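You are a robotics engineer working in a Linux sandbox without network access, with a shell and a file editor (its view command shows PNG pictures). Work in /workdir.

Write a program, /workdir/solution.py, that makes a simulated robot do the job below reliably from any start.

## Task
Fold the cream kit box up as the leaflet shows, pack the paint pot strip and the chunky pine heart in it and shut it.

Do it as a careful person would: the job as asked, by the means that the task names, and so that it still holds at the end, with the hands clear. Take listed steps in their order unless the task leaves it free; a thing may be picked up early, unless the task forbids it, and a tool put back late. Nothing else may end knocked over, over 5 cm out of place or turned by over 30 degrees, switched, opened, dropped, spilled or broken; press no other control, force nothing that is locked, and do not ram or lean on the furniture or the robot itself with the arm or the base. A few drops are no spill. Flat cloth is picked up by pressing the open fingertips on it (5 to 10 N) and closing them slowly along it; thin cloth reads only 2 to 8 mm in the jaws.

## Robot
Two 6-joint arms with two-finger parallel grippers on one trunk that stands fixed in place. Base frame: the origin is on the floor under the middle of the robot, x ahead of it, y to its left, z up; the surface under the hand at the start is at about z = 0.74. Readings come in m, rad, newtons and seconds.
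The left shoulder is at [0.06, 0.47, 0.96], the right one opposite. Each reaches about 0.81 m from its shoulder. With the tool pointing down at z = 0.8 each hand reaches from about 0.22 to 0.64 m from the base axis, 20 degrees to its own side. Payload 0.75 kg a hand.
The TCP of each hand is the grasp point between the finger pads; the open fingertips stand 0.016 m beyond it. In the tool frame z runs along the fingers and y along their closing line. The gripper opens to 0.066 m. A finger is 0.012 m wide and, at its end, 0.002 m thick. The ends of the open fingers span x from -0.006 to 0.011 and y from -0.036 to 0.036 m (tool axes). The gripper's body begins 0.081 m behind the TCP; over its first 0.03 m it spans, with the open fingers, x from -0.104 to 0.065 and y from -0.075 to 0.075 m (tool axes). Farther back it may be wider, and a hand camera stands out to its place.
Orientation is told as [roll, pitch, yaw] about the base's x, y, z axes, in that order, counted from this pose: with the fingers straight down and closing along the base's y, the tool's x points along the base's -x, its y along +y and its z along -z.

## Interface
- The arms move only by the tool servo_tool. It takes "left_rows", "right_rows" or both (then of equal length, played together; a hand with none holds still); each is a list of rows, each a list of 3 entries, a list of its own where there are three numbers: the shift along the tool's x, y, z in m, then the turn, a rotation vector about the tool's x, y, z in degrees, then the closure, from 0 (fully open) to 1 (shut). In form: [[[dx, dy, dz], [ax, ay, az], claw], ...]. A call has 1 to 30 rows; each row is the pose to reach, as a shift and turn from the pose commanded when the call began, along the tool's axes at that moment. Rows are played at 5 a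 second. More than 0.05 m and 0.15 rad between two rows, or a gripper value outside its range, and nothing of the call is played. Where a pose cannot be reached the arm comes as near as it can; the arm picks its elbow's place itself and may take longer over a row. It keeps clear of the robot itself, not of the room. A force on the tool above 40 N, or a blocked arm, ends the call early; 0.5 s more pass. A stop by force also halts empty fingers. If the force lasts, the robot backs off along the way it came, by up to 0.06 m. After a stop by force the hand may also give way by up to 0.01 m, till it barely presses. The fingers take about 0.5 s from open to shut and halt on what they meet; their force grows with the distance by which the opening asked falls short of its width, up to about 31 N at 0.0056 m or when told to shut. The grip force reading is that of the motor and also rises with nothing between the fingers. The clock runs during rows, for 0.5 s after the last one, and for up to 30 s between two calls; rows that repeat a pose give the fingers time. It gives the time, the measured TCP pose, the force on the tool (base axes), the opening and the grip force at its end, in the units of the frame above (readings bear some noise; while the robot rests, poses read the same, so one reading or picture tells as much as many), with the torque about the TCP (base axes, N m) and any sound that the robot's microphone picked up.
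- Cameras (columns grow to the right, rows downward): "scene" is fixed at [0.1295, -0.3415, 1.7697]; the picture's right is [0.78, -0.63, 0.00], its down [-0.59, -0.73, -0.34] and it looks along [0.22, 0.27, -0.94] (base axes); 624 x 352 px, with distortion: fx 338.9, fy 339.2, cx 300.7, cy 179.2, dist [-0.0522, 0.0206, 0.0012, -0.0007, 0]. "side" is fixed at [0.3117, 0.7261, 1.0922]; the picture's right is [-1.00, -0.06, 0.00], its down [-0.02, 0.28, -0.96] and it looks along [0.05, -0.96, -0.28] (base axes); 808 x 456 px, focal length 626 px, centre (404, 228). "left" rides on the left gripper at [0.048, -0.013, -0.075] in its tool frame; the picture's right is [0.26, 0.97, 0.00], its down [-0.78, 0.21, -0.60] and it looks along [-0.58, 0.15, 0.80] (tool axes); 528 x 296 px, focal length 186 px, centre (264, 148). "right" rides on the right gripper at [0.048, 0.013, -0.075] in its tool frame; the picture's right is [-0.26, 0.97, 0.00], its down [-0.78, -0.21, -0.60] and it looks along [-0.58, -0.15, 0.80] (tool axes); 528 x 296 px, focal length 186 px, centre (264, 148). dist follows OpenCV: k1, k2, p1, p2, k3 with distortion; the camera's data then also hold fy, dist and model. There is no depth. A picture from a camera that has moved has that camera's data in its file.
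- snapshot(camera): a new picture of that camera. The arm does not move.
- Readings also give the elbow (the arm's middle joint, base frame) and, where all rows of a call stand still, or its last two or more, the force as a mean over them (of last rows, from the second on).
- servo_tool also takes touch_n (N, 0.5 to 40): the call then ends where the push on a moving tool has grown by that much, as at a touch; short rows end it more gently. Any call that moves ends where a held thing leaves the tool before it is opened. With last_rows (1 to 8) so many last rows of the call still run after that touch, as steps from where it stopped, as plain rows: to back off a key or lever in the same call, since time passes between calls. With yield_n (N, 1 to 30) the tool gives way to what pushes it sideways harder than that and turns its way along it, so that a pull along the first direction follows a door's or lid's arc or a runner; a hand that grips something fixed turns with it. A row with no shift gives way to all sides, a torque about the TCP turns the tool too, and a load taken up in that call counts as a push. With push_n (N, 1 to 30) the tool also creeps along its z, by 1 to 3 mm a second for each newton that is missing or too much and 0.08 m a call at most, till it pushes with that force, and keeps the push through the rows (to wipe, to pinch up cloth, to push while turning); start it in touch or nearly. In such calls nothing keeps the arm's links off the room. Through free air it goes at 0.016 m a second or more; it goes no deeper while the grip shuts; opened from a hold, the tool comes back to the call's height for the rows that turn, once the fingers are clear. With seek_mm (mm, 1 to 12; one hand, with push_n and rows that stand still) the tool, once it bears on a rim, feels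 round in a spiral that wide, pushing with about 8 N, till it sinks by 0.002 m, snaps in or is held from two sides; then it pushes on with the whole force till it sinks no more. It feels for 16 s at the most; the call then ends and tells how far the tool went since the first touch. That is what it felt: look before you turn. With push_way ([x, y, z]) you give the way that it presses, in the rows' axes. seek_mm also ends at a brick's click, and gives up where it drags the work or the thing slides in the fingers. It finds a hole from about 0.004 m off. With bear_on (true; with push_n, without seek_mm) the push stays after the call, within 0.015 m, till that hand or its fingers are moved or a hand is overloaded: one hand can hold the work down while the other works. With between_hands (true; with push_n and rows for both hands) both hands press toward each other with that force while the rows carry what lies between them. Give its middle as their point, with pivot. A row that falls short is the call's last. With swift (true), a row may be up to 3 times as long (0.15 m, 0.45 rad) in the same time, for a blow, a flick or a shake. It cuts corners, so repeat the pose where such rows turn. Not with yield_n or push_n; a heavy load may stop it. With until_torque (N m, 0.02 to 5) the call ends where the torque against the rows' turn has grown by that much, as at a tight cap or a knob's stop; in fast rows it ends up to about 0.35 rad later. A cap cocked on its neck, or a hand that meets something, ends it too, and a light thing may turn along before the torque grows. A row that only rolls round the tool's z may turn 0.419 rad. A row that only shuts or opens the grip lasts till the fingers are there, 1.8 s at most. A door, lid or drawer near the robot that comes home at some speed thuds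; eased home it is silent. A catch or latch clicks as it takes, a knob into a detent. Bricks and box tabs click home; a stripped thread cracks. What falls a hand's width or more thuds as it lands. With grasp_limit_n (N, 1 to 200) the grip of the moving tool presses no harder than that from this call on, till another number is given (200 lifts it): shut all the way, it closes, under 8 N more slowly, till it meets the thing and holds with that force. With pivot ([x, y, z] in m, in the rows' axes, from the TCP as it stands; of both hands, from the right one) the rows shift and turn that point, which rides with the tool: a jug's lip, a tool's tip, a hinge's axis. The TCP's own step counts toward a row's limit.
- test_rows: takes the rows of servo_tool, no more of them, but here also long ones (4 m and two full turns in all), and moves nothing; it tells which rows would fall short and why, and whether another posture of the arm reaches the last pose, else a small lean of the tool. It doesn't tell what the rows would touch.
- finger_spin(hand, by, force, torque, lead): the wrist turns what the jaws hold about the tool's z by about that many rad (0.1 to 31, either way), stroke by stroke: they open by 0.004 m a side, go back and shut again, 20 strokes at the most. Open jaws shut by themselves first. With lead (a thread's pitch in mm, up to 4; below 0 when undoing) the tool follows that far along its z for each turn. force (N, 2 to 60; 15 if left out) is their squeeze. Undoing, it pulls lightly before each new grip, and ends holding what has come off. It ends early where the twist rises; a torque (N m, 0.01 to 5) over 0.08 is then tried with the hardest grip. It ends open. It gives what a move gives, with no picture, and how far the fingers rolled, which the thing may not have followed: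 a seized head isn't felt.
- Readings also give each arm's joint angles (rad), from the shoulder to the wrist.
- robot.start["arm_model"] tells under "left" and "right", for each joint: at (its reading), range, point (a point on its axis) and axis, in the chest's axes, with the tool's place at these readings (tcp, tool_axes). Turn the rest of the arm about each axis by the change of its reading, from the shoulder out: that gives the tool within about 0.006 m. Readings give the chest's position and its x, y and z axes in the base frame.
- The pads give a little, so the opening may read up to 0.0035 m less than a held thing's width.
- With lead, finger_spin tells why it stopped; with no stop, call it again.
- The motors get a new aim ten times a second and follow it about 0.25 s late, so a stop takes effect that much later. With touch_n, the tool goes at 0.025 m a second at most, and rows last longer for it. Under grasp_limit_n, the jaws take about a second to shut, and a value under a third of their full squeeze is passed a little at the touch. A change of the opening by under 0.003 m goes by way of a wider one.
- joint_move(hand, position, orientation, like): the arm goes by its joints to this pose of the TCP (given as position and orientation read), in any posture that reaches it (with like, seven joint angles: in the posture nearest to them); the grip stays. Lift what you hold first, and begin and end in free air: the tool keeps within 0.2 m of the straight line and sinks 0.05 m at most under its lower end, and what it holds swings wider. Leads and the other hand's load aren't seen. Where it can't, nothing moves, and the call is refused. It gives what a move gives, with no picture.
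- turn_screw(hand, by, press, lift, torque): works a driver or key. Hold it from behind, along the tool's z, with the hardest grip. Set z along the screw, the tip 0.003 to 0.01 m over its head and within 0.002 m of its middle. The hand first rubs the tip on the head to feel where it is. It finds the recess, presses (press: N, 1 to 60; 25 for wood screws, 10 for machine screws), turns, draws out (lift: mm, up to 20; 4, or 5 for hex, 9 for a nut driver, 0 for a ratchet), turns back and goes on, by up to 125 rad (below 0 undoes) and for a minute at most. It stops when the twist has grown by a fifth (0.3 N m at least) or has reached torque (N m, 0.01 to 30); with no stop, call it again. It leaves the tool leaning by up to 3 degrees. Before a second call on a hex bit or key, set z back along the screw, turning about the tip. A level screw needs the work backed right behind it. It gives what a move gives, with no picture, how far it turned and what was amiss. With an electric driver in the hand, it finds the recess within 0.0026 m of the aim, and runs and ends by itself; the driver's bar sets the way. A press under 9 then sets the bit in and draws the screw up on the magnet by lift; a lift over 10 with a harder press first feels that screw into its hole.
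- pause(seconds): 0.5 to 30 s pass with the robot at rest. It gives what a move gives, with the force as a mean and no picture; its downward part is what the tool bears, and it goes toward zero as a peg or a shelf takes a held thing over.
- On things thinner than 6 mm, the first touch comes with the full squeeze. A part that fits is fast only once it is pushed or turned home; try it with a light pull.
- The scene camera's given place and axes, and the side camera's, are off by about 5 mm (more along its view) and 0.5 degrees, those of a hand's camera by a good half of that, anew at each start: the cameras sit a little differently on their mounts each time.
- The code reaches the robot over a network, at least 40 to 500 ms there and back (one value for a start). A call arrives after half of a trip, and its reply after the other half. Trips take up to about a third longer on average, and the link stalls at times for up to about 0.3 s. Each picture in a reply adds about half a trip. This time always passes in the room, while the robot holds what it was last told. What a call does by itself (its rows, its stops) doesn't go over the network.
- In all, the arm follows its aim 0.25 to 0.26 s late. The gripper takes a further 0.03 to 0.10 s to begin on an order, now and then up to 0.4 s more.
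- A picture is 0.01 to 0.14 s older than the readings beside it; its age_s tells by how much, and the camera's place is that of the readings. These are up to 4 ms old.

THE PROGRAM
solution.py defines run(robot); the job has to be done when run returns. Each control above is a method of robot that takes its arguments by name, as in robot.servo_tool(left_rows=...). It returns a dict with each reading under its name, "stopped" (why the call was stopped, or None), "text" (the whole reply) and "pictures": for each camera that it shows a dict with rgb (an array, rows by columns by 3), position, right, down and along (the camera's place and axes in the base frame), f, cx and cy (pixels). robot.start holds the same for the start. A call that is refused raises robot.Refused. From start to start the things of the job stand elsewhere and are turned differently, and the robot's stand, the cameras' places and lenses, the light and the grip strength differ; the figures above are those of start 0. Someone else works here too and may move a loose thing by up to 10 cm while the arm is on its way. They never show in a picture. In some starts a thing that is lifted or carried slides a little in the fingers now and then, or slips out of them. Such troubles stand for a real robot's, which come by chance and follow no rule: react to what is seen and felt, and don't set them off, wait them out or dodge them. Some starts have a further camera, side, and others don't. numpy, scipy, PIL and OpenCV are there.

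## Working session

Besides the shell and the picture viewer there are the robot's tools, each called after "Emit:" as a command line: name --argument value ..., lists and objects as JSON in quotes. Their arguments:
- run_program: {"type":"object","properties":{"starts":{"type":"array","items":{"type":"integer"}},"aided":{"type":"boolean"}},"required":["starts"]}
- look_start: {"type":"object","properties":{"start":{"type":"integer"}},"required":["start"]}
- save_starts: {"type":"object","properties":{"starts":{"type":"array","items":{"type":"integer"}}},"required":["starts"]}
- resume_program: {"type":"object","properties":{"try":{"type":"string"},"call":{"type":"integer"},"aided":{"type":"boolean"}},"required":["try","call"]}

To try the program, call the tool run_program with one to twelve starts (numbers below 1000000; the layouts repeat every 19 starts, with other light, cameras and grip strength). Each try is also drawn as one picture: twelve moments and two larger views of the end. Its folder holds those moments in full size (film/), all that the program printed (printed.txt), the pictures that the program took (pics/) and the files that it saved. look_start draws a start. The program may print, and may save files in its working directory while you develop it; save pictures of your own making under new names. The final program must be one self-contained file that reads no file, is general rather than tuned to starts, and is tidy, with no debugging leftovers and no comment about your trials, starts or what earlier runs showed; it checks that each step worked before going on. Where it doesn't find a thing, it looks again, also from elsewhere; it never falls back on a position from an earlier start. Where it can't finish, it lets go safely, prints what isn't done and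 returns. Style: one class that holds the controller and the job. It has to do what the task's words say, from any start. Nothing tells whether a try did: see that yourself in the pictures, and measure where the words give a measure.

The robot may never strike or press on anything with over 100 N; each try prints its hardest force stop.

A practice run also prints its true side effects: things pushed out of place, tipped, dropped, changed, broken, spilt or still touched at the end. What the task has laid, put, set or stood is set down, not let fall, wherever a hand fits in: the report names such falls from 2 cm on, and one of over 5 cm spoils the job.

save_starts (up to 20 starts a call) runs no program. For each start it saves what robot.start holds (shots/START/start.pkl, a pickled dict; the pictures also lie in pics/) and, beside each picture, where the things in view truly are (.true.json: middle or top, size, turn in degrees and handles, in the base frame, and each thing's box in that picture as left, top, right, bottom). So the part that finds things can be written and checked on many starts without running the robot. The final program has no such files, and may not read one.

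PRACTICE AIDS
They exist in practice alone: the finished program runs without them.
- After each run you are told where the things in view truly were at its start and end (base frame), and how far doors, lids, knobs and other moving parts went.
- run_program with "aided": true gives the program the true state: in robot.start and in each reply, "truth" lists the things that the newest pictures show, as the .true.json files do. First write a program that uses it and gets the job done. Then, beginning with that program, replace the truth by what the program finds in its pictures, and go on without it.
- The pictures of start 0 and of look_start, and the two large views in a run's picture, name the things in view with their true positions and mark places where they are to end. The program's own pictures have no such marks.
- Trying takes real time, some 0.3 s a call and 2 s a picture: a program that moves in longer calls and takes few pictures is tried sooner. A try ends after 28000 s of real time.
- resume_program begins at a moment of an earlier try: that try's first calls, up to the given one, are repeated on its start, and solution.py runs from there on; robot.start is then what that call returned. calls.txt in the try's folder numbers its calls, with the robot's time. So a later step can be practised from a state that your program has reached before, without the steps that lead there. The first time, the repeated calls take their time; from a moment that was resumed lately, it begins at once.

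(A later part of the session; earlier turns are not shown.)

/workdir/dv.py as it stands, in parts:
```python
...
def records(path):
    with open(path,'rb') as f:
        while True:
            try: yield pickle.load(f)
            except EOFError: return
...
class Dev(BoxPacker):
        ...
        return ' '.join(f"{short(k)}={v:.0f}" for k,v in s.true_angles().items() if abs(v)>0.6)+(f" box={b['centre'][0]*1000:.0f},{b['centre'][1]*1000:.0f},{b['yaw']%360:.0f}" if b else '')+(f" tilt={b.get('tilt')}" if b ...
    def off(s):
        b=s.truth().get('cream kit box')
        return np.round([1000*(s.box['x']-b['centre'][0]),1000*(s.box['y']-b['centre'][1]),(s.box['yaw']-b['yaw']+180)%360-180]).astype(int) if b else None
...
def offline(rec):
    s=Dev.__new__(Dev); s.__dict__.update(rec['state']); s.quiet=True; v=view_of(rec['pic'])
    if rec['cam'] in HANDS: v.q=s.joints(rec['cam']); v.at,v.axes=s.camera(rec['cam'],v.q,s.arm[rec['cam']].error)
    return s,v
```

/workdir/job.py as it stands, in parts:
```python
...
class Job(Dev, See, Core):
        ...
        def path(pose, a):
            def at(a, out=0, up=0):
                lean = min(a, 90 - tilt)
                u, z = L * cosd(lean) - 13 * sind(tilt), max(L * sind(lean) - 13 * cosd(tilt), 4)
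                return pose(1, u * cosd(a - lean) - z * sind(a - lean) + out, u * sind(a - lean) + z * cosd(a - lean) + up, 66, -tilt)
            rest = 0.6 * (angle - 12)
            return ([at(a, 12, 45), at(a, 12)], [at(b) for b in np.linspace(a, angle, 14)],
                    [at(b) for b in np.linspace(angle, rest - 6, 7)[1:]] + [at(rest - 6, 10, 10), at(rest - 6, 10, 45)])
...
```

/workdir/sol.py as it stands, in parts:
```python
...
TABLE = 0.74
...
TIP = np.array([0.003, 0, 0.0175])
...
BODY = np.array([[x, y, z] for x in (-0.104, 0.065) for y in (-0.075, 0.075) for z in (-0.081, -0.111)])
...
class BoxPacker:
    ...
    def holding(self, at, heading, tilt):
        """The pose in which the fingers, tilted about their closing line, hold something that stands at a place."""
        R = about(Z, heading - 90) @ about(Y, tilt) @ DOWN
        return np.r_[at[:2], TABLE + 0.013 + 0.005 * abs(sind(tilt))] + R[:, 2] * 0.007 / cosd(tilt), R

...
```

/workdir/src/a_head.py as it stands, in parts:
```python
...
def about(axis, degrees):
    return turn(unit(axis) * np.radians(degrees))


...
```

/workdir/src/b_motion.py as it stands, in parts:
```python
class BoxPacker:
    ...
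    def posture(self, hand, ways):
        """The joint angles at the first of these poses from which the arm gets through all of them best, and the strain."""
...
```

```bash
    def fold_wing(self, name, rest):
        """Takes a wing of the standing lid by its end and turns it about its crease."""
        sign = PANELS[name].way[0]

        def way(angle, flip, up=0, gap=0):
            was = np.array(self.lid_angles()[:2])
            back, lid = was + ([34, 42] - was) * min((angle - self.box[name]) / 75, 1)
            return self.by_edge(name, 107 * sign, 254, {name: angle, "back": back, "lid": lid}, gap, up, flip, 20 * sign)

        def course(flip):
            return [way(self.box[name], flip, 45, 50)] + [way(angle, flip) for angle in np.linspace(self.box[name], overbend(rest), 12)]

        flip = min((1, -1), key=lambda flip: self.posture("right", course(flip))[1])
        self.go("right", *course(flip))
        self.check("right", moved=0.002, back=4, lid=4, **{name: 4})
        self.move("right", way(self.box[name], flip, 0, 50), step=0.02)
        self.move("right", way(self.box[name], flip), pace=0.15)
        if self.opening("right") > 0.5:
            self.move("right", *course(flip)[2:], swing=0.13)
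            self.box.update(back=34, lid=42)
            self.move("right", *[way(angle, flip) for angle in np.linspace(overbend(rest), rest, 6)[1:]], swing=0.13)
            self.box[name] = rest - 3
        self.move("right", way(self.box[name], flip, 0, 30), way(self.box[name], flip, 60, 40), pace=0.15)
        self.check("right", moved=0.002, back=5, lid=5, **{name: 15})

    def fold_flap(self):
        self.take_flap()
        self.lead_lid((10, 25, 50), (0, 15, 126), (18, 45, 48))
        self.box.update(back=13, lid=39, flap=56)
        self.check("right", moved=0.002, back=5, lid=5, flap=8)

    def fold_lid(self):
        self.hold_tray()
        for name in ("left wing", "right wing"):
            for _ in range(3):
                if self.box[name] > 76:
                    break
                if self.box["back"] < 15 or self.box["lid"] < 25:
                    self.raise_lid()
                self.fold_wing(name, 90.5)
            if self.box[name] <= 76:
                raise RuntimeError(f"the {name} doesn't stay in")
        self.fold_flap()
        if self.box["flap"] < 42:
            raise RuntimeError("the flap doesn't stay in")
        self.let_up("left", 0.09)

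    def astride(self, y, z, gap=0, lean=50):
        """The right hand's way behind the lid, told by where its upper fingertip is over the floor."""
        return self.spot(0, y + gap / 2 * cosd(lean), z - gap / 2 * sind(lean)), self.upright("right", 0, lean), 1 - gap / 66

    def poke(self, y, z, lean=35):
        return self.spot(0, y, z), self.upright("left", 0, lean), 1

    def nudge(self, hand, *ways):
        self.move(hand, *ways, step=0.012, pace=0.12)
        if np.linalg.norm(self.tip(hand)[0] - ways[-1][0]) > 0.012:
            raise RuntimeError("the lid jams")

    def shut(self):
        """The right hand brings the back wall up and the lid down; the left one backs the tray, then tucks the flap in."""
        self.survey(0.004, back=4, lid=4, flap=4)
        self.play({"left": self.travel("left", [self.poke(-100, 35, 45)]), "right": self.travel("right", [self.astride(300, 70)])})
        self.move("left", self.poke(-82, 35, 45))
        for leg in (((230, 85), (180, 105), (135, 95), (135, 70)), ((140, 52), (125, 52)), ((110, 65, 10), (95, 73, 30)),
                    ((76, 77, 50),), ((60, 78, 58),), ((48, 76, 66),), ((36, 74, 66, 41),)):
            self.nudge("right", *[self.astride(*stop) for stop in leg])
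        self.box.update(back=90, lid=66, flap=56)
        self.nudge("left", self.poke(-100, 35, 45), self.poke(-125, 50), self.poke(-115, 88))
        self.nudge("left", self.poke(-102, 86), self.poke(-82, 70))
        self.nudge("left", self.poke(-62, 60))
        self.nudge("right", self.astride(34, 68, 64, 36))
        self.nudge("right", self.astride(32.4, 62.4, 62.1, 30.7))
        self.nudge("left", self.poke(-100, 72))
        self.nudge("right", self.astride(31.5, 54, 59, 23))
        self.nudge("left", self.poke(-90, 90), self.poke(-58, 75, 30), self.poke(-58, 52, 30))
        self.nudge("right", self.astride(34, 65, 66, 20), self.astride(60, 140, 66, 20))
        self.nudge("left", self.poke(-58, 70, 30), self.poke(-80, 140, 30))
        self.box.update(back=89, lid=92, flap=86)
        self.survey(back=4, lid=8)
        if self.box["back"] + self.box["lid"] < 172:
            raise RuntimeError("the lid doesn't stay shut")

    # ---- The job ----

    def withdraw(self):
        """Lets go of the card and draws both hands back the way they point."""
        for hand in HANDS:
            try:
                if self.opening(hand) < 50:
                    self.release(hand, 14)
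                p, R = self.aimed(hand)
                if p[2] < self.headroom(hand):
                    self.move(hand, (p - 0.01 * R[:, 2], R, None, SLACK), (p - 0.04 * R[:, 2] + 0.04 * Z,), step=0.015)
                self.move(hand, (None, None, 0), grasp_limit_n=200)
            except RuntimeError:
                continue

    def run(self):
        ears = [name for name in PANELS if "ear" in name]
        steps = [("finding the box", self.learn_arms, []),
                 ("clearing the work place", self.park, []),
                 ("laying the box out", self.lay_out, []),
                 ("folding the sides up", self.fold_sides, ["left side", "right side"]),
                 ("folding the ears in", self.fold_ears, ears),
                 ("rolling the front wall over", self.fold_front, ["front", "ridge", "inner"]),
                 ("folding the lid, its wings and its flap", self.fold_lid, ["back", "lid", "left wing", "right wing", "flap"]),
                 ("packing the strip and the heart", self.pack, ["back", "lid"]),
                 ("shutting the lid", self.shut, ["back", "lid", "flap"])]
        for hand in HANDS:
            self.find_fingers(hand)
            self.settle(hand)
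        for done, (what, step, panels) in enumerate(steps):
            trouble = self.attempt(step, panels)
            if trouble:
                print(f"Not done, because {trouble}:", "; ".join(what for what, _, _ in steps[done:]))
                break
        self.attempt(lambda: self.aside(*HANDS), [])

    def attempt(self, step, panels):
        """Does a step; after trouble, draws back, looks at these panels anew and tries again. Gives the lasting trouble."""
        trouble = None
        for _ in range(4):
            try:
                if trouble and panels:
                    self.survey(0.02, **{name: 20 for name in panels})
                    self.survey(0.005, **{name: 6 for name in panels})
                step()
                return None
            except RuntimeError as error:
                trouble = str(error)
                self.withdraw()
        return trouble


def run(robot):
    BoxPacker(robot).run()
E
cd ..; python3 - <<'E'
s=open('src/b_motion.py').read()
s=s.replace("self.things, self.held = {}, None","self.things, self.held = {}, None\n        self.scene = self.close_view = None")
open('src/b_motion.py','w').write(s)
s=open('dv.py').read()
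s=s.replace("not in('robot','views')","not in('robot','scene','close_view')")
s=s.replace("    def shot(s,",'''    tries=4
    def attempt(s,step,panels):
        def logged():
            s.note('== STEP',step.__name__)
            try: step()
            except RuntimeError as e:
                s.note('FAILED',str(e)[:80],'@',[f"{f.name}:{f.lineno}" for f in traceback.extract_tb(e.__traceback__)[1:]][-4:],s.angles()); s.tries-=1
                if s.tries<=0: s.shot('left','right','scene'); raise SystemError
                raise
            s.note('== DONE',step.__name__,s.angles(),f'cpu {time.process_time():.0f}')
            if step.__name__==getattr(s,'until',None): s.shot('scene'); raise SystemError
        return super().attempt(logged,panels)
    def tt(s,name):
        return [t for n,t in s.truth().items() if name in n]
    def spy(s,view,name,middle,reach):
        r=super().spy(view,name,middle,reach); t=s.tt(name)
        s.note('spy',name[:5],f'{s.fit:.2f}',None if r is None else np.round(r*[1000,1000,1]),*([mm(t[0]['centre']),t[0]['yaw']%360,t[0].get('tilt')] if t else [])); return r
    def match_thing(s,*a):
        r=super().match_thing(*a); s.fit=r[1]; return r
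    def carry(s,name,hand,grip,poses):
        s.note('carry',name[:5],hand,'tilt',grip.tilt,'head',round(grip.heading-grip.place[2])%360,'to',mm(poses[-1][0]),f'cpu {time.process_time():.0f}'); return super().carry(name,hand,grip,poses)
    def go_on(s,first=0):
        steps=[(s.learn_arms,[]),(s.park,[]),(s.lay_out,[]),(s.fold_sides,['left side','right side']),(s.fold_ears,[n for n in PANELS if 'ear' in n]),(s.fold_front,['front','ridge','inner']),(s.fold_lid,['back','lid','left wing','right wing','flap']),(s.pack,['back','lid']),(s.shut,['back','lid','flap'])]
        try:
            for st,p in steps[[x[0].__name__ for x in steps].index(first):]:
                if s.attempt(st,p): break
        except SystemError: pass
    def run(s):
        try: super().run()
        except SystemError: pass
        except Exception: s.note('CRASH',traceback.format_exc()[-600:])
    def shot(s,''')
open('dv.py','w').write(s)
E
./build.sh
cat > t6.py <<'E'
from dv import *
for d in sorted(glob.glob('runs/078*')):
    R=list(records(d+'/pics.pkl')); s,v=offline(R[-1]); s.scene=offline(R[0])[1]; s.things={}; T={}
    for r in R: T.update({t['name']:t for t in r['state']['now']['truth']})
    for n in THINGS:
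        t=[t for k,t in T.items() if n in k][0]; s.things[n]=np.array([*t['centre'][:2],t['yaw']])
    for n in sorted(THINGS,key=lambda n:-s.things[n][1]):
        s.close_view=v
        for _ in range(3):
            t0=time.time(); ok=not s.in_the_way(n,s.things[n]) and s.plan_packing(n,flat_blank(*WORK_PLACE))
            if ok: print(' ready',n,ok[1].tilt,round(time.time()-t0,1)); break
            p=s.plan_parking(n)
            if not p: print(' none',n); break
            h,g,P=p; e,A=P[-1]; new=s.carried_to(g,e[:2],np.degrees(np.arctan2(A[1,1],A[0,1])))
            print(d[9:],n,h,'tilt',g.tilt,'askew',round(g.heading-g.place[2])%360,s.things[n].round(2),'->',new.round(2),round(time.time()-t0,1)); s.things[n]=new
E
timeout 500 python3 t6.py
```

```text
1419 sol.py
start13 paint pot strip left tilt 0 askew 90 [   0.33    0.14 -127.  ] -> [0.29 0.26 0.  ] 0.4
 ready paint pot strip 0 0.1
start13 pine heart left tilt 16 askew 314 [  0.49   0.01 -56.  ] -> [ 0.3   0.35 46.2 ] 0.4
 ready pine heart 16 0.1
start17 paint pot strip left tilt 0 askew 90 [   0.34    0.1  -161.  ] -> [0.29 0.26 0.  ] 0.4
 ready paint pot strip -8 0.1
start17 pine heart left tilt 0 askew 314 [  0.37   0.03 178.  ] -> [ 0.3   0.34 46.2 ] 0.4
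 ready pine heart 0 0.1
start3 paint pot strip left tilt 0 askew 270 [   0.32    0.1  -149.  ] -> [   0.29    0.26 -180.  ] 0.4
 ready paint pot strip 0 0.1
start3 pine heart right tilt 24 askew 46 [  0.58  -0.07 -84.  ] -> [  0.28   0.17 -46.2 ] 0.5
start3 pine heart left tilt 0 askew 134 [  0.28   0.17 -46.2 ] -> [0.38 0.32 1.2 ] 0.3
 ready pine heart 0 0.1
start7 pine heart left tilt 0 askew 314 [   0.31    0.18 -155.  ] -> [ 0.3   0.26 46.2 ] 0.4
 ready pine heart 0 0.1
start7 paint pot strip left tilt -48 askew 120 [  0.7    0.16 -79.  ] -> [   0.34    0.32 -210.  ] 0.8
 ready paint pot strip 0 0.1
```

```bash
cd /workdir; cat > solution.py <<'E'
import sys; sys.path.insert(0,'/workdir')
from dv import *
def run(robot):
    s=Dev(robot); s.tries=2; s.run()
E
cat > lg.sh <<'E'
#!/bin/bash
# lg.sh run [regex] [tail]
for d in /workdir/runs/$(printf %03d $1)_*; do echo "## $(basename $d)"; grep -E "${2:-.}" $d/log.txt | sed 's/  */ /g;s/\[ /[/g' | cut -c1-${4:-190} | tail -${3:-200}; done
E
chmod +x lg.sh
```

```text
(no output)
```

Emit:
run_program --starts '[3,7,13,15]' --aided true

```text
start 3: the program ran to its end; ended at 194 s after 88 calls; force stops 0; side effects: none; picture: runs/079_start3/film.png
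truly, at the start (base frame, m): cream kit box middle [0.311, -0.225, 0.741], turned 156.0 degrees; paint pot strip middle [0.315, 0.099, 0.752], turned -149.0 degrees; cream kit box inside top [0.31, -0.227, 0.742], turned 156.0 degrees; chunky pine heart middle [0.576, -0.069, 0.75], turned -84.0 degrees; cream kit box back wall middle [0.267, -0.323, 0.741], turned to -0.0 degrees (shut 90.0, open 0.0); cream kit box left back ear middle [0.361, -0.364, 0.741], turned to 0.0 degrees (shut 90.0, open 0.0); cream kit box right front ear middle [0.26, -0.086, 0.741], turned to -0.0 degrees (shut 90.0, open 0.0); cream kit box left side middle [0.404, -0.267, 0.741], turned to -0.0 degrees (shut 90.0, open 0.0); cream kit box inner wall middle [0.377, -0.075, 0.741], turned to -0.0 degrees (shut 90.0, open 0.0); cream kit box lid middle [0.226, -0.417, 0.741], turned to 0.0 degrees (shut 90.0, open 0.0); cream kit box left lid wing middle [0.309, -0.458, 0.741], turned to 0.0 degrees (shut 90.0, open 0.0); cream kit box wall top middle [0.366, -0.101, 0.741], turned to -0.0 degrees (shut 90.0, open 0.0); cream kit box front wall middle [0.354, -0.127, 0.741], turned to -0.0 degrees (shut 90.0, open 0.0); cream kit box right side middle [0.217, -0.184, 0.741], turned to -0.0 degrees (shut 90.0, open 0.0); cream kit box left front ear middle [0.448, -0.169, 0.741], turned to -0.0 degrees (shut 90.0, open 0.0); cream kit box lid flap middle [0.186, -0.507, 0.741], turned to 0.0 degrees (shut 90.0, open 0.0)
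truly, at the end (base frame, m): cream kit box middle [0.311, -0.225, 0.741], turned 156.0 degrees; paint pot strip middle [0.285, 0.261, 0.752], turned -180.0 degrees; cream kit box inside top [0.31, -0.227, 0.742], turned 156.0 degrees; chunky pine heart middle [0.372, 0.322, 0.75], turned 1.0 degrees; cream kit box lid middle [0.226, -0.417, 0.741], turned to 0.0 degrees (shut 90.0, open 0.0); cream kit box back wall middle [0.267, -0.323, 0.741], turned to -0.0 degrees (shut 90.0, open 0.0); cream kit box right lid wing middle [0.14, -0.383, 0.741], turned to 0.0 degrees (shut 90.0, open 0.0); cream kit box left lid wing middle [0.309, -0.458, 0.741], turned to 0.0 degrees (shut 90.0, open 0.0); cream kit box right back ear middle [0.174, -0.281, 0.741], turned to 0.0 degrees (shut 90.0, open 0.0); cream kit box lid flap middle [0.186, -0.507, 0.741], turned to 0.0 degrees (shut 90.0, open 0.0); cream kit box left back ear middle [0.361, -0.364, 0.741], turned to 0.0 degrees (shut 90.0, open 0.0); cream kit box right side middle [0.217, -0.184, 0.741], turned to -0.0 degrees (shut 90.0, open 0.0); cream kit box left side middle [0.404, -0.267, 0.741], turned to -0.0 degrees (shut 90.0, open 0.0); cream kit box front wall middle [0.354, -0.127, 0.741], turned to -0.0 degrees (shut 90.0, open 0.0); cream kit box right front ear middle [0.26, -0.086, 0.741], turned to -0.0 degrees (shut 90.0, open 0.0); cream kit box left front ear middle [0.448, -0.169, 0.741], turned to -0.0 degrees (shut 90.0, open 0.0)
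truly, parts that move: cream kit box back wall turns from 90 (shut) to 0 (open) degrees: -0 at the start, -0 to -0 on the way, -0 at the end; cream kit box left back ear turns from 90 (shut) to 0 (open) degrees: 0 at the start, 0 to 0 on the way, 0 at the end; cream kit box right front ear turns from 90 (shut) to 0 (open) degrees: -0 at the start, -0 to -0 on the way, -0 at the end; cream kit box left side turns from 90 (shut) to 0 (open) degrees: -0 at the start, -0 to -0 on the way, -0 at the end; cream kit box inner wall turns from 90 (shut) to 0 (open) degrees: -0 at the start, -0 to -0 on the way, -0 at the end; cream kit box lid turns from 90 (shut) to 0 (open) degrees: 0 at the start, 0 to 0 on the way, 0 at the end; cream kit box left lid wing turns from 90 (shut) to 0 (open) degrees: 0 at the start, 0 to 0 on the way, 0 at the end; cream kit box wall top turns from 90 (shut) to 0 (open) degrees: -0 at the start, -0 to -0 on the way, -0 at the end

start 7: the program ran to its end; ended at 121 s after 72 calls; force stops 0; side effects: none; picture: runs/079_start7/film.png
truly, at the start (base frame, m): cream kit box middle [0.417, -0.063, 0.741], turned -165.0 degrees; paint pot strip middle [0.696, 0.164, 0.752], turned -79.0 degrees; cream kit box inside top [0.417, -0.065, 0.742], turned -165.0 degrees; chunky pine heart middle [0.308, 0.175, 0.75], turned -155.0 degrees; cream kit box right side middle [0.318, -0.09, 0.741], turned to -0.0 degrees (shut 90.0, open 0.0); cream kit box right back ear middle [0.346, -0.193, 0.741], turned to 0.0 degrees (shut 90.0, open 0.0); cream kit box inner wall middle [0.373, 0.096, 0.741], turned to -0.0 degrees (shut 90.0, open 0.0); cream kit box right front ear middle [0.29, 0.013, 0.741], turned to -0.0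 degrees (shut 90.0, open 0.0); cream kit box back wall middle [0.445, -0.166, 0.741], turned to -0.0 degrees (shut 90.0, open 0.0); cream kit box wall top middle [0.381, 0.068, 0.741], turned to -0.0 degrees (shut 90.0, open 0.0); cream kit box front wall middle [0.389, 0.04, 0.741], turned to -0.0 degrees (shut 90.0, open 0.0); cream kit box left front ear middle [0.487, 0.067, 0.741], turned to -0.0 degrees (shut 90.0, open 0.0); cream kit box left side middle [0.516, -0.036, 0.741], turned to -0.0 degrees (shut 90.0, open 0.0); cream kit box right lid wing middle [0.383, -0.293, 0.741], turned to 0.0 degrees (shut 90.0, open 0.0); cream kit box left back ear middle [0.543, -0.139, 0.741], turned to 0.0 degrees (shut 90.0, open 0.0); cream kit box lid middle [0.472, -0.265, 0.741], turned to 0.0 degrees (shut 90.0, open 0.0)
truly, at the end (base frame, m): cream kit box middle [0.417, -0.063, 0.741], turned -165.0 degrees; paint pot strip middle [0.696, 0.164, 0.752], turned -79.0 degrees; cream kit box inside top [0.417, -0.065, 0.742], turned -165.0 degrees; chunky pine heart middle [0.288, 0.266, 0.75], turned 48.0 degrees; cream kit box right lid wing middle [0.383, -0.293, 0.741], turned to 0.0 degrees (shut 90.0, open 0.0); cream kit box lid flap middle [0.498, -0.36, 0.741], turned to 0.0 degrees (shut 90.0, open 0.0); cream kit box right back ear middle [0.346, -0.193, 0.741], turned to 0.0 degrees (shut 90.0, open 0.0); cream kit box lid middle [0.472, -0.265, 0.741], turned to 0.0 degrees (shut 90.0, open 0.0); cream kit box back wall middle [0.445, -0.166, 0.741], turned to -0.0 degrees (shut 90.0, open 0.0); cream kit box left lid wing middle [0.562, -0.244, 0.741], turned to 0.0 degrees (shut 90.0, open 0.0); cream kit box right side middle [0.318, -0.09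, 0.741], turned to -0.0 degrees (shut 90.0, open 0.0); cream kit box inner wall middle [0.373, 0.096, 0.741], turned to -0.0 degrees (shut 90.0, open 0.0); cream kit box wall top middle [0.381, 0.068, 0.741], turned to -0.0 degrees (shut 90.0, open 0.0); blue sock middle [0.649, 0.39, 0.744], its own corners (two of the hem, then the upper outer ends) [[0.508, 0.427, 0.745], [0.641, 0.324, 0.745], [0.801, 0.397, 0.746], [0.774, 0.447, 0.747]], the middle of its top edge [0.621, 0.395, 0.741], 100% lying open; cream kit box left back ear middle [0.543, -0.139, 0.741], turned to 0.0 degrees (shut 90.0, open 0.0)
truly, parts that move: cream kit box right side turns from 90 (shut) to 0 (open) degrees: -0 at the start, -0 to -0 on the way, -0 at the end; cream kit box right back ear turns from 90 (shut) to 0 (open) degrees: 0 at the start, 0 to 0 on the way, 0 at the end; cream kit box inner wall turns from 90 (shut) to 0 (open) degrees: -0 at the start, -0 to -0 on the way, -0 at the end; cream kit box right front ear turns from 90 (shut) to 0 (open) degrees: -0 at the start, -0 to -0 on the way, -0 at the end; cream kit box back wall turns from 90 (shut) to 0 (open) degrees: -0 at the start, -0 to -0 on the way, -0 at the end; cream kit box wall top turns from 90 (shut) to 0 (open) degrees: -0 at the start, -0 to -0 on the way, -0 at the end; cream kit box front wall turns from 90 (shut) to 0 (open) degrees: -0 at the start, -0 to -0 on the way, -0 at the end; cream kit box left front ear turns from 90 (shut) to 0 (open) degrees: -0 at the start, -0 to -0 on the way, -0 at the end

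start 13: the program ran to its end; ended at 152 s after 77 calls; force stops 0; side effects: none; picture: runs/079_start13/film.png
truly, at the start (base frame, m): cream kit box middle [0.297, -0.171, 0.741], turned -164.0 degrees; paint pot strip middle [0.331, 0.137, 0.752], turned -127.0 degrees; cream kit box inside top [0.297, -0.172, 0.742], turned -164.0 degrees; chunky pine heart middle [0.49, 0.011, 0.75], turned -56.0 degrees; cream kit box left front ear middle [0.367, -0.04, 0.741], turned to -0.0 degrees (shut 90.0, open 0.0); cream kit box inner wall middle [0.253, -0.012, 0.741], turned to -0.0 degrees (shut 90.0, open 0.0); cream kit box wall top middle [0.261, -0.039, 0.741], turned to -0.0 degrees (shut 90.0, open 0.0); cream kit box back wall middle [0.326, -0.274, 0.741], turned to -0.0 degrees (shut 90.0, open 0.0); cream kit box left side middle [0.396, -0.143, 0.741], turned to -0.0 degrees (shut 90.0, open 0.0); cream kit box left back ear middle [0.424, -0.246, 0.741], turned to 0.0 degrees (shut 90.0, open 0.0); cream kit box front wall middle [0.268, -0.068, 0.741], turned to -0.0 degrees (shut 90.0, open 0.0); kit box leaflet middle [0.584, -0.302, 0.873], turned -88.0 degrees; cream kit box right side middle [0.198, -0.198, 0.741], turned to -0.0 degrees (shut 90.0, open 0.0); cream kit box right back ear middle [0.227, -0.301, 0.741], turned to 0.0 degrees (shut 90.0, open 0.0); cream kit box lid middle [0.353, -0.372, 0.741], turned to 0.0 degrees (shut 90.0, open 0.0); cream kit box left lid wing middle [0.443, -0.351, 0.741], turned to 0.0 degrees (shut 90.0, open 0.0)
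truly, at the end (base frame, m): cream kit box middle [0.297, -0.171, 0.741], turned -164.0 degrees; paint pot strip middle [0.284, 0.26, 0.752], turned -1.0 degrees; cream kit box inside top [0.297, -0.172, 0.742], turned -164.0 degrees; chunky pine heart middle [0.293, 0.343, 0.75], turned 45.0 degrees; cream kit box right lid wing middle [0.265, -0.401, 0.741], turned to 0.0 degrees (shut 90.0, open 0.0); cream kit box right back ear middle [0.227, -0.301, 0.741], turned to 0.0 degrees (shut 90.0, open 0.0); cream kit box lid middle [0.353, -0.372, 0.741], turned to 0.0 degrees (shut 90.0, open 0.0); cream kit box back wall middle [0.326, -0.274, 0.741], turned to -0.0 degrees (shut 90.0, open 0.0); cream kit box lid flap middle [0.379, -0.467, 0.741], turned to 0.0 degrees (shut 90.0, open 0.0); cream kit box right side middle [0.198, -0.198, 0.741], turned to -0.0 degrees (shut 90.0, open 0.0); cream kit box left lid wing middle [0.443, -0.351, 0.741], turned to 0.0 degrees (shut 90.0, open 0.0); cream kit box left back ear middle [0.424, -0.246, 0.741], turned to 0.0 degrees (shut 90.0, open 0.0); cream kit box left side middle [0.396, -0.143, 0.741], turned to -0.0 degrees (shut 90.0, open 0.0); kit box leaflet middle [0.584, -0.302, 0.873], turned -88.0 degrees; cream kit box right front ear middle [0.17, -0.095, 0.741], turned to -0.0 degrees (shut 90.0, open 0.0); cream kit box front wall middle [0.268, -0.068, 0.741], turned to -0.0 degrees (shut 90.0, open 0.0)
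truly, parts that move: cream kit box left front ear turns from 90 (shut) to 0 (open) degrees: -0 at the start, -0 to -0 on the way, -0 at the end; cream kit box inner wall turns from 90 (shut) to 0 (open) degrees: -0 at the start, -0 to -0 on the way, -0 at the end; cream kit box wall top turns from 90 (shut) to 0 (open) degrees: -0 at the start, -0 to -0 on the way, -0 at the end; cream kit box back wall turns from 90 (shut) to 0 (open) degrees: -0 at the start, -0 to -0 on the way, -0 at the end; cream kit box left side turns from 90 (shut) to 0 (open) degrees: -0 at the start, -0 to -0 on the way, -0 at the end; cream kit box left back ear turns from 90 (shut) to 0 (open) degrees: 0 at the start, 0 to 0 on the way, 0 at the end; cream kit box front wall turns from 90 (shut) to 0 (open) degrees: -0 at the start, -0 to -0 on the way, -0 at the end; cream kit box right side turns from 90 (shut) to 0 (open) degrees: -0 at the start, -0 to -0 on the way, -0 at the end

start 15: the program ran to its end; ended at 150 s after 73 calls; force stops 0; side effects: none; picture: runs/079_start15/film.png
truly, at the start (base frame, m): cream kit box middle [0.281, -0.241, 0.741], turned -171.0 degrees; paint pot strip middle [0.313, 0.148, 0.752], turned 0.0 degrees; cream kit box inside top [0.282, -0.242, 0.742], turned -171.0 degrees; chunky pine heart middle [0.329, 0.07, 0.75], turned -41.0 degrees; cream kit box left back ear middle [0.399, -0.33, 0.741], turned to 0.0 degrees (shut 90.0, open 0.0); cream kit box left side middle [0.383, -0.225, 0.741], turned to -0.0 degrees (shut 90.0, open 0.0); cream kit box back wall middle [0.298, -0.347, 0.741], turned to -0.0 degrees (shut 90.0, open 0.0); cream kit box inner wall middle [0.256, -0.078, 0.741], turned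 to -0.0 degrees (shut 90.0, open 0.0); cream kit box left lid wing middle [0.406, -0.437, 0.741], turned to 0.0 degrees (shut 90.0, open 0.0); cream kit box left front ear middle [0.366, -0.119, 0.741], turned to -0.0 degrees (shut 90.0, open 0.0); kit box leaflet middle [0.62, -0.227, 0.873], turned -89.0 degrees; cream kit box wall top middle [0.26, -0.107, 0.741], turned to -0.0 degrees (shut 90.0, open 0.0); cream kit box lid middle [0.314, -0.448, 0.741], turned to 0.0 degrees (shut 90.0, open 0.0); cream kit box front wall middle [0.265, -0.135, 0.741], turned to -0.0 degrees (shut 90.0, open 0.0); cream kit box right back ear middle [0.197, -0.362, 0.741], turned to 0.0 degrees (shut 90.0, open 0.0); cream kit box right side middle [0.18, -0.257, 0.741], turned to -0.0 degrees (shut 90.0, open 0.0)
truly, at the end (base frame, m): cream kit box middle [0.281, -0.241, 0.741], turned -171.0 degrees; paint pot strip middle [0.305, 0.258, 0.752], turned -4.0 degrees; cream kit box inside top [0.282, -0.242, 0.742], turned -171.0 degrees; chunky pine heart middle [0.291, 0.344, 0.75], turned 44.0 degrees; cream kit box right lid wing middle [0.223, -0.466, 0.741], turned to 0.0 degrees (shut 90.0, open 0.0); cream kit box lid middle [0.314, -0.448, 0.741], turned to 0.0 degrees (shut 90.0, open 0.0); cream kit box right back ear middle [0.197, -0.362, 0.741], turned to 0.0 degrees (shut 90.0, open 0.0); cream kit box back wall middle [0.298, -0.347, 0.741], turned to -0.0 degrees (shut 90.0, open 0.0); cream kit box lid flap middle [0.33, -0.545, 0.741], turned to 0.0 degrees (shut 90.0, open 0.0); cream kit box left lid wing middle [0.406, -0.437, 0.741], turned to 0.0 degrees (shut 90.0, open 0.0); cream kit box left back ear middle [0.399, -0.33, 0.741], turned to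 0.0 degrees (shut 90.0, open 0.0); cream kit box right side middle [0.18, -0.257, 0.741], turned to -0.0 degrees (shut 90.0, open 0.0); cream kit box left side middle [0.383, -0.225, 0.741], turned to -0.0 degrees (shut 90.0, open 0.0); cream kit box front wall middle [0.265, -0.135, 0.741], turned to -0.0 degrees (shut 90.0, open 0.0); cream kit box wall top middle [0.26, -0.107, 0.741], turned to -0.0 degrees (shut 90.0, open 0.0); cream kit box left front ear middle [0.366, -0.119, 0.741], turned to -0.0 degrees (shut 90.0, open 0.0)
truly, parts that move: cream kit box left back ear turns from 90 (shut) to 0 (open) degrees: 0 at the start, 0 to 0 on the way, 0 at the end; cream kit box left side turns from 90 (shut) to 0 (open) degrees: -0 at the start, -0 to -0 on the way, -0 at the end; cream kit box back wall turns from 90 (shut) to 0 (open) degrees: -0 at the start, -0 to -0 on the way, -0 at the end; cream kit box inner wall turns from 90 (shut) to 0 (open) degrees: -0 at the start, -0 to -0 on the way, -0 at the end; cream kit box left lid wing turns from 90 (shut) to 0 (open) degrees: 0 at the start, 0 to 0 on the way, 0 at the end; cream kit box left front ear turns from 90 (shut) to 0 (open) degrees: -0 at the start, -0 to -0 on the way, -0 at the end; cream kit box wall top turns from 90 (shut) to 0 (open) degrees: -0 at the start, -0 to -0 on the way, -0 at the end; cream kit box lid turns from 90 (shut) to 0 (open) degrees: 0 at the start, 0 to 0 on the way, 0 at the end
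```

```bash
cd /workdir; ./lg.sh 79 "FAILED|DONE|CRASH|TROUBLE|carry|REFUSED"
```

```text
## 079_start13
[26 47] == DONE learn_arms box=297,-171,196 cpu 3
[43 77] carry paint left tilt 0 head 90 to [290. 260. 746.] cpu 6
[60 113] carry pine left tilt 16 head 314 to [290. 342. 747.4] cpu 7
[73 146] == DONE park box=297,-171,196 cpu 8
[77 152] CRASH run
## 079_start15
[26 48] == DONE learn_arms box=281,-241,189 cpu 3
[39 74] carry paint left tilt 8 head 270 to [311. 260. 746.7] cpu 5
[56 112] carry pine left tilt 0 head 314 to [290. 340. 746.] cpu 7
[69 142] == DONE park box=281,-241,189 cpu 7
[73 149] CRASH run
## 079_start3
[26 53] == DONE learn_arms box=311,-225,156 cpu 3
[40 88] carry paint left tilt 8 head 90 to [289. 260. 746.7] cpu 5
[57 123] carry pine right tilt 24 head 46 to [290. 163.1 748. ] cpu 6
[72 161] carry pine left tilt 0 head 134 to [370. 320. 746.] cpu 7
[84 186] == DONE park box=311,-225,156 cpu 8
[88 193] CRASH run
## 079_start7
[26 48] == DONE learn_arms box=417,-63,195 cpu 3
[39 70] carry pine left tilt 0 head 314 to [290. 260. 746.] cpu 5
[56 103] FAILED there is no way to move the paint pot strip @ ['park:922'] box=417,-63,195
[69 120] FAILED there is no way to move the paint pot strip @ ['park:922'] box=417,-63,195
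```

```bash
cd /workdir; tail -8 runs/079_start13/log.txt; grep -E "spy" runs/079_start{7,3}/log.txt | sed 's/  */ /g' | cut -c14-130
```

```text
  File "/workdir/sol.py", line 1000, in lay_out
    self.shift(FAR_SIDE_PLACE)
    ~~~~~~~~~~^^^^^^^^^^^^^^^^
  File "/workdir/sol.py", line 985, in shift
    if self.off(*place) < within:
       ~~~~~~~~^^^^^^^^
TypeError: Dev.off() takes 1 positional argument but 4 were given

t7/log.txt:[31 56] spy paint 0.87 [707. 161. 282.] [696. 164. 752.] 281.0 0
t7/log.txt:[35 64] spy pine 0.89 [313. 178. 204.] [308. 175. 750.] 205.0 0
t7/log.txt:[37 66] spy pine 0.89 [313. 179. 204.] [308. 175. 750.] 205.0 0
t7/log.txt:[41 74] spy pine 0.96 [313. 177. 204.] [308. 175. 750.] 205.0 0
t7/log.txt:[52 96] spy pine 0.87 [293. 268. 48.] [288. 266. 750.] 48.0 0
t7/log.txt:[54 99] spy paint 0.90 [705. 162. 282.] [696. 164. 752.] 281.0 0
t7/log.txt:[61 108] spy paint 0.88 [706. 162. 282.] [696. 164. 752.] 281.0 0
t7/log.txt:[63 111] spy pine 0.85 [293. 268. 48.] [288. 266. 750.] 48.0 0
t7/log.txt:[65 113] spy pine 0.83 [293. 268. 48.] [288. 266. 750.] 48.0 0
t7/log.txt:[67 116] spy paint 0.91 [706. 162. 280.] [696. 164. 752.] 281.0 0
t3/log.txt:[31 64] spy paint 0.95 [322. 100. 32.] [315. 99. 752.] 211.0 0
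t3/log.txt:[35 74] spy pine 0.67 [582. -69. 274.] [576. -69. 750.] 276.0 0
t3/log.txt:[38 82] spy paint 0.97 [323. 100. 32.] [315. 99. 752.] 211.0 0
t3/log.txt:[42 92] spy paint 1.00 [322. 100. 32.] [315. 99. 752.] 211.0 0
t3/log.txt:[52 111] spy paint 0.99 [289. 262. 0.] [285. 261. 752.] 180.0 0
t3/log.txt:[55 119] spy pine 0.64 [582. -69. 276.] [576. -69. 750.] 276.0 0
t3/log.txt:[59 129] spy pine 0.96 [583. -69. 276.] [576. -69. 750.] 276.0 0
t3/log.txt:[70 157] spy pine 0.91 [280. 164. 312.] [275. 163. 750.] 314.0 0
t3/log.txt:[74 165] spy pine 0.94 [279. 164. 312.] [275. 163. 750.] 314.0 0
t3/log.txt:[84 186] spy pine 0.86 [374. 325. 2.] [372. 322. 750.] 1.0 0
```

```bash
cd /workdir; sed -i 's/def off(s):/def offs(s):/; s/s\.off()/s.offs()/g' dv.py; cat > t6.py <<'E'
from dv import *
R=list(records('runs/079_start7/pics.pkl')); s,v=offline([r for r in R if r['call']==54][0]); s.scene=offline([r for r in R if r['cam']=='scene'][-1])[1]; s.close_view=v
n='paint pot strip'; place=np.array([.707,.161,282])
for x in (0,-28,-42):
  for by in (0,15,30,45):
    at=place[:2]+about(Z,place[2])[:2,:2]@[x/1000,0]; row=[]
    for flip in (0,180):
      for tilt in (-56,-48,-40,40,48,56):
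        p,Rm=s.holding(at,place[2]+90+by+flip,tilt); w=np.linalg.norm((p-0.2*Rm[:,2]-s.arm['left'].points[0])[:2])
        if w<0.62: row.append(f"f{flip} t{tilt} w{w:.3f} z{((p+(BODY-TIP)@Rm.T)[:,2].min()-TABLE)*1000:.0f} s{s.posture('left',[(p,Rm)])[1]:.1f}")
    print(x,by,' | '.join(row))
E
python3 t6.py
```

```text
0 0 
0 15 f0 t-56 w0.601 z14 s93.9 | f0 t-48 w0.611 z30 s133.6 | f180 t48 w0.611 z-4 s111.6 | f180 t56 w0.601 z-23 s92.2
0 30 f0 t-56 w0.576 z14 s0.5 | f0 t-48 w0.589 z30 s13.1 | f0 t-40 w0.605 z45 s63.3 | f180 t40 w0.605 z16 s48.8 | f180 t48 w0.589 z-4 s6.0 | f180 t56 w0.576 z-23 s0.5
0 45 f0 t-56 w0.563 z14 s0.5 | f0 t-48 w0.578 z30 s0.2 | f0 t-40 w0.595 z45 s12.4 | f180 t40 w0.595 z16 s0.4 | f180 t48 w0.578 z-4 s0.4 | f180 t56 w0.563 z-23 s0.6
-28 0 
-28 15 f0 t-56 w0.588 z14 s49.9 | f0 t-48 w0.598 z30 s57.0 | f0 t-40 w0.610 z45 s66.8 | f180 t40 w0.610 z16 s81.3 | f180 t48 w0.598 z-4 s52.3 | f180 t56 w0.588 z-23 s50.0
-28 30 f0 t-56 w0.562 z14 s0.6 | f0 t-48 w0.575 z30 s0.4 | f0 t-40 w0.591 z45 s0.2 | f180 t40 w0.591 z16 s0.4 | f180 t48 w0.575 z-4 s0.5 | f180 t56 w0.562 z-23 s0.6
-28 45 f0 t-56 w0.547 z14 s0.6 | f0 t-48 w0.562 z30 s0.3 | f0 t-40 w0.579 z45 s0.1 | f180 t40 w0.579 z16 s0.4 | f180 t48 w0.562 z-4 s0.5 | f180 t56 w0.547 z-23 s0.6
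-42 0 f0 t-56 w0.617 z14 s75.2 | f180 t56 w0.617 z-23 s74.4
-42 15 f0 t-56 w0.582 z14 s29.6 | f0 t-48 w0.592 z30 s32.3 | f0 t-40 w0.604 z45 s62.5 | f180 t40 w0.604 z16 s53.0 | f180 t48 w0.592 z-4 s28.6 | f180 t56 w0.582 z-23 s30.4
-42 30 f0 t-56 w0.555 z14 s0.6 | f0 t-48 w0.568 z30 s0.4 | f0 t-40 w0.583 z45 s0.3 | f180 t40 w0.583 z16 s0.4 | f180 t48 w0.568 z-4 s0.5 | f180 t56 w0.555 z-23 s0.6
-42 45 f0 t-56 w0.540 z14 s0.5 | f0 t-48 w0.554 z30 s0.3 | f0 t-40 w0.572 z45 s0.1 | f180 t40 w0.572 z16 s0.4 | f180 t48 w0.554 z-4 s0.5 | f180 t56 w0.540 z-23 s0.6
```

```bash
cd /workdir && ls && wc -l src/*.py && cat build.sh && cat dv.py && cat lg.sh
```

```text
__pycache__
build.sh
core.py
dev.py
dv.py
job.py
last.sh
lg.sh
mont.py
old
pics
runs
see.py
shots
show.sh
sol.py
solution.py
src
start0
t1.py
t2.py
t3.py
t4.py
t5.py
t6.py
trk.py
v
  204 src/a_head.py
  248 src/b_motion.py
  246 src/c_see.py
  247 src/d_things.py
  474 src/e_fold.py
 1419 total
#!/bin/bash
cd /workdir; cat src/[a-z]_*.py > sol.py; python3 -c "import sol" && wc -l sol.py
import pickle, numpy as np, os, glob, sys, time, traceback
from sol import *
import sol
np.set_printoptions(suppress=True,linewidth=200)
def mm(v): return np.round(np.array(v)*1000,1)
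NAME={'right side':'right side','left side':'left side','right front ear':'right front ear','left front ear':'left front ear','right back ear':'right back ear','left back ear':'left back ear','front wall':'front','wall top':'ridge','inner wall':'inner','back wall':'back','lid':'lid','right lid wing':'right wing','left lid wing':'left wing','lid flap':'flap'}
def short(n): return n if ' ' not in n else n[0].upper()+n.split()[1][0]
def records(path):
    with open(path,'rb') as f:
        while True:
            try: yield pickle.load(f)
            except EOFError: return
def rundir(run): return glob.glob(f'/workdir/runs/{int(run):03d}_*')[0]
class Dev(BoxPacker):
    calls=0; quiet=False
    def note(s,*a):
        if s.quiet: return
        with open('log.txt','a') as f: print(f"[{s.calls} {s.now.get('t'):.0f}]",*a,file=f)
    def call(s,name,**k):
        s.calls+=1
        try: r=super().call(name,**k)
        except RuntimeError as e: s.note('REFUSED',str(e)[:200]); raise
        for key in r:
            if not key.startswith(('left_','right_','chest','left joints','right joints')) and key not in('t','text','stopped','truth','pictures','taken','stops so far'): s.note('REPLY',key[:30],str(r[key])[:70],s.where())
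        if name=='snapshot':
            with open('pics.pkl','ab') as f: pickle.dump(dict(call=s.calls,cam=k['camera'],pic=r['pictures'][k['camera']],state=s.dump(),where=s.where()),f)
        return r
    def where(s):
        fs=[f for f in traceback.extract_stack() if f.filename.endswith('sol.py') and f.name not in('call','play','move','snapshot','look','run','go')]
        return '>'.join(f.name for f in fs[-3:])+(f':{fs[-1].lineno}' if fs else '')
    def truth(s): return {t['name'].replace('cream kit box ',''):t for t in s.now.get('truth',[])}
    def true_angles(s): t=s.truth(); return {v:t[k]['now'] for k,v in NAME.items() if k in t}
    def angles(s):
        b=s.truth().get('cream kit box',{})
        return ' '.join(f"{short(k)}={v:.0f}" for k,v in s.true_angles().items() if abs(v)>0.6)+(f" box={b['centre'][0]*1000:.0f},{b['centre'][1]*1000:.0f},{b['yaw']%360:.0f}" if b else '')+(f" tilt={b.get('tilt')}" if b.get('tilt') else '')
    def offs(s):
        b=s.truth().get('cream kit box')
        return np.round([1000*(s.box['x']-b['centre'][0]),1000*(s.box['y']-b['centre'][1]),(s.box['yaw']-b['yaw']+180)%360-180]).astype(int) if b else None
    def track(s,views,doubts):
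        prior=dict(s.box); t0=time.process_time(); r=super().track(views,doubts); t=s.true_angles()
        with open('tracks.pkl','ab') as f: pickle.dump(dict(call=s.calls,views=[dict(lens=v.lens,at=v.at,axes=v.axes) for v in views],doubts=doubts,prior=prior,box=dict(s.box),true=t,tbox=s.truth().get('cream kit box'),where=s.where()),f)
        s.note('see',s.where().split('>check')[0].split('>')[-1],f"{s.box['x']*1000:.0f},{s.box['y']*1000:.0f},{s.box['yaw']:.0f}",'off',s.offs(),' '.join(f"{short(k)}={s.box[k]:.0f}/{t.get(k,np.nan):.0f}" for k in PANELS if k in doubts or (k in t and abs(t[k]-s.box[k])>5)),r if r is not None else '')
        return r
    def calibrate(s):
        f=super().calibrate(); s.note('cal',' '.join(f"{x[0][0]}{v:.1f}" for x,v in zip(s.sights,f)),'off',s.offs())
        for h in HANDS: s.note(' ',h[0],np.round(s.arm[h].error*np.r_[[57.3]*6,[1000]*6,[57.3]*3],1).tolist())
        return f
    tries=4
    def attempt(s,step,panels):
        def logged():
            s.note('== STEP',step.__name__)
            try: step()
            except RuntimeError as e:
                s.note('FAILED',str(e)[:80],'@',[f"{f.name}:{f.lineno}" for f in traceback.extract_tb(e.__traceback__)[1:]][-4:],s.angles()); s.tries-=1
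                if s.tries<=0: s.shot('left','right','scene'); raise SystemError
                raise
            s.note('== DONE',step.__name__,s.angles(),f'cpu {time.process_time():.0f}')
            if step.__name__==getattr(s,'until',None): s.shot('scene'); raise SystemError
        return super().attempt(logged,panels)
    def tt(s,name):
        return [t for n,t in s.truth().items() if name in n]
    def spy(s,view,name,middle,reach):
        r=super().spy(view,name,middle,reach); t=s.tt(name)
        s.note('spy',name[:5],f'{s.fit:.2f}',None if r is None else np.round(r*[1000,1000,1]),*([mm(t[0]['centre']),t[0]['yaw']%360,t[0].get('tilt')] if t else [])); return r
    def match_thing(s,*a):
        r=super().match_thing(*a); s.fit=r[1]; return r
    def carry(s,name,hand,grip,poses):
        s.note('carry',name[:5],hand,'tilt',grip.tilt,'head',round(grip.heading-grip.place[2])%360,'to',mm(poses[-1][0]),f'cpu {time.process_time():.0f}'); return super().carry(name,hand,grip,poses)
    def go_on(s,first=0):
        steps=[(s.learn_arms,[]),(s.park,[]),(s.lay_out,[]),(s.fold_sides,['left side','right side']),(s.fold_ears,[n for n in PANELS if 'ear' in n]),(s.fold_front,['front','ridge','inner']),(s.fold_lid,['back','lid','left wing','right wing','flap']),(s.pack,['back','lid']),(s.shut,['back','lid','flap'])]
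        try:
            for st,p in steps[[x[0].__name__ for x in steps].index(first):]:
                if s.attempt(st,p): break
        except SystemError: pass
    def run(s):
        try: super().run()
        except SystemError: pass
        except Exception: s.note('CRASH',traceback.format_exc()[-600:])
    def shot(s,*cams):
        for c in cams: s.call('snapshot',camera=c)
    def stat(s,tag,hand):
        p,R=s.tip(hand); a,Ra=s.aimed(hand); B,o=frames(s.box)['floor']; o=o-0.001*Z
        s.note(tag,hand[0],'tip',mm(B.T@(p-o)),'lag',mm(B.T@(p-a)),'F',np.round(B.T@s.now[hand+'_wrist_force']),'op',mm(s.now[hand+'_opening']),s.now[hand+'_grip_force'],s.angles())
    def dump(s):
        d={k:v for k,v in s.__dict__.items() if k not in('robot','scene','close_view') and not callable(v)}; d['now']={k:v for k,v in s.now.items() if k not in('pictures','text','arm_model')}
        return d
    def play(s,routes,**k):
        with open('states.pkl','ab') as f: pickle.dump(s.dump(),f)
        try: return super().play(routes,**k)
        except RuntimeError as e: s.note('TROUBLE',str(e)[:90],s.where()); raise
        finally:
            if s.box:
                for h in routes:
                    p,R=s.tip(h); a=s.aimed(h)[0]; B,o=frames(s.box)['floor']
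                    with open('moves.txt','a') as f: print(s.calls,s.where().split('>')[-1],h[0],mm(B.T@(p-o+0.001*Z)),'lag',mm(B.T@(p-a)),'F',np.round(B.T@s.now[h+'_wrist_force']),'op',mm(s.now[h+'_opening']),s.now[h+'_grip_force'],'|',s.angles(),file=f)
    @classmethod
    def restore(cls,robot,run,call):
        s=cls.__new__(cls); s.__dict__.update([d for d in records(rundir(run)+'/states.pkl') if d.get('calls',0)==call][0])
        s.robot=robot; s.now.update(robot.start); return s
def offline(rec):
    s=Dev.__new__(Dev); s.__dict__.update(rec['state']); s.quiet=True; v=view_of(rec['pic'])
    if rec['cam'] in HANDS: v.q=s.joints(rec['cam']); v.at,v.axes=s.camera(rec['cam'],v.q,s.arm[rec['cam']].error)
    return s,v
#!/bin/bash
# lg.sh run [regex] [tail]
for d in /workdir/runs/$(printf %03d $1)_*; do echo "## $(basename $d)"; grep -E "${2:-.}" $d/log.txt | sed 's/  */ /g;s/\[ /[/g' | cut -c1-${4:-190} | tail -${3:-200}; done
```

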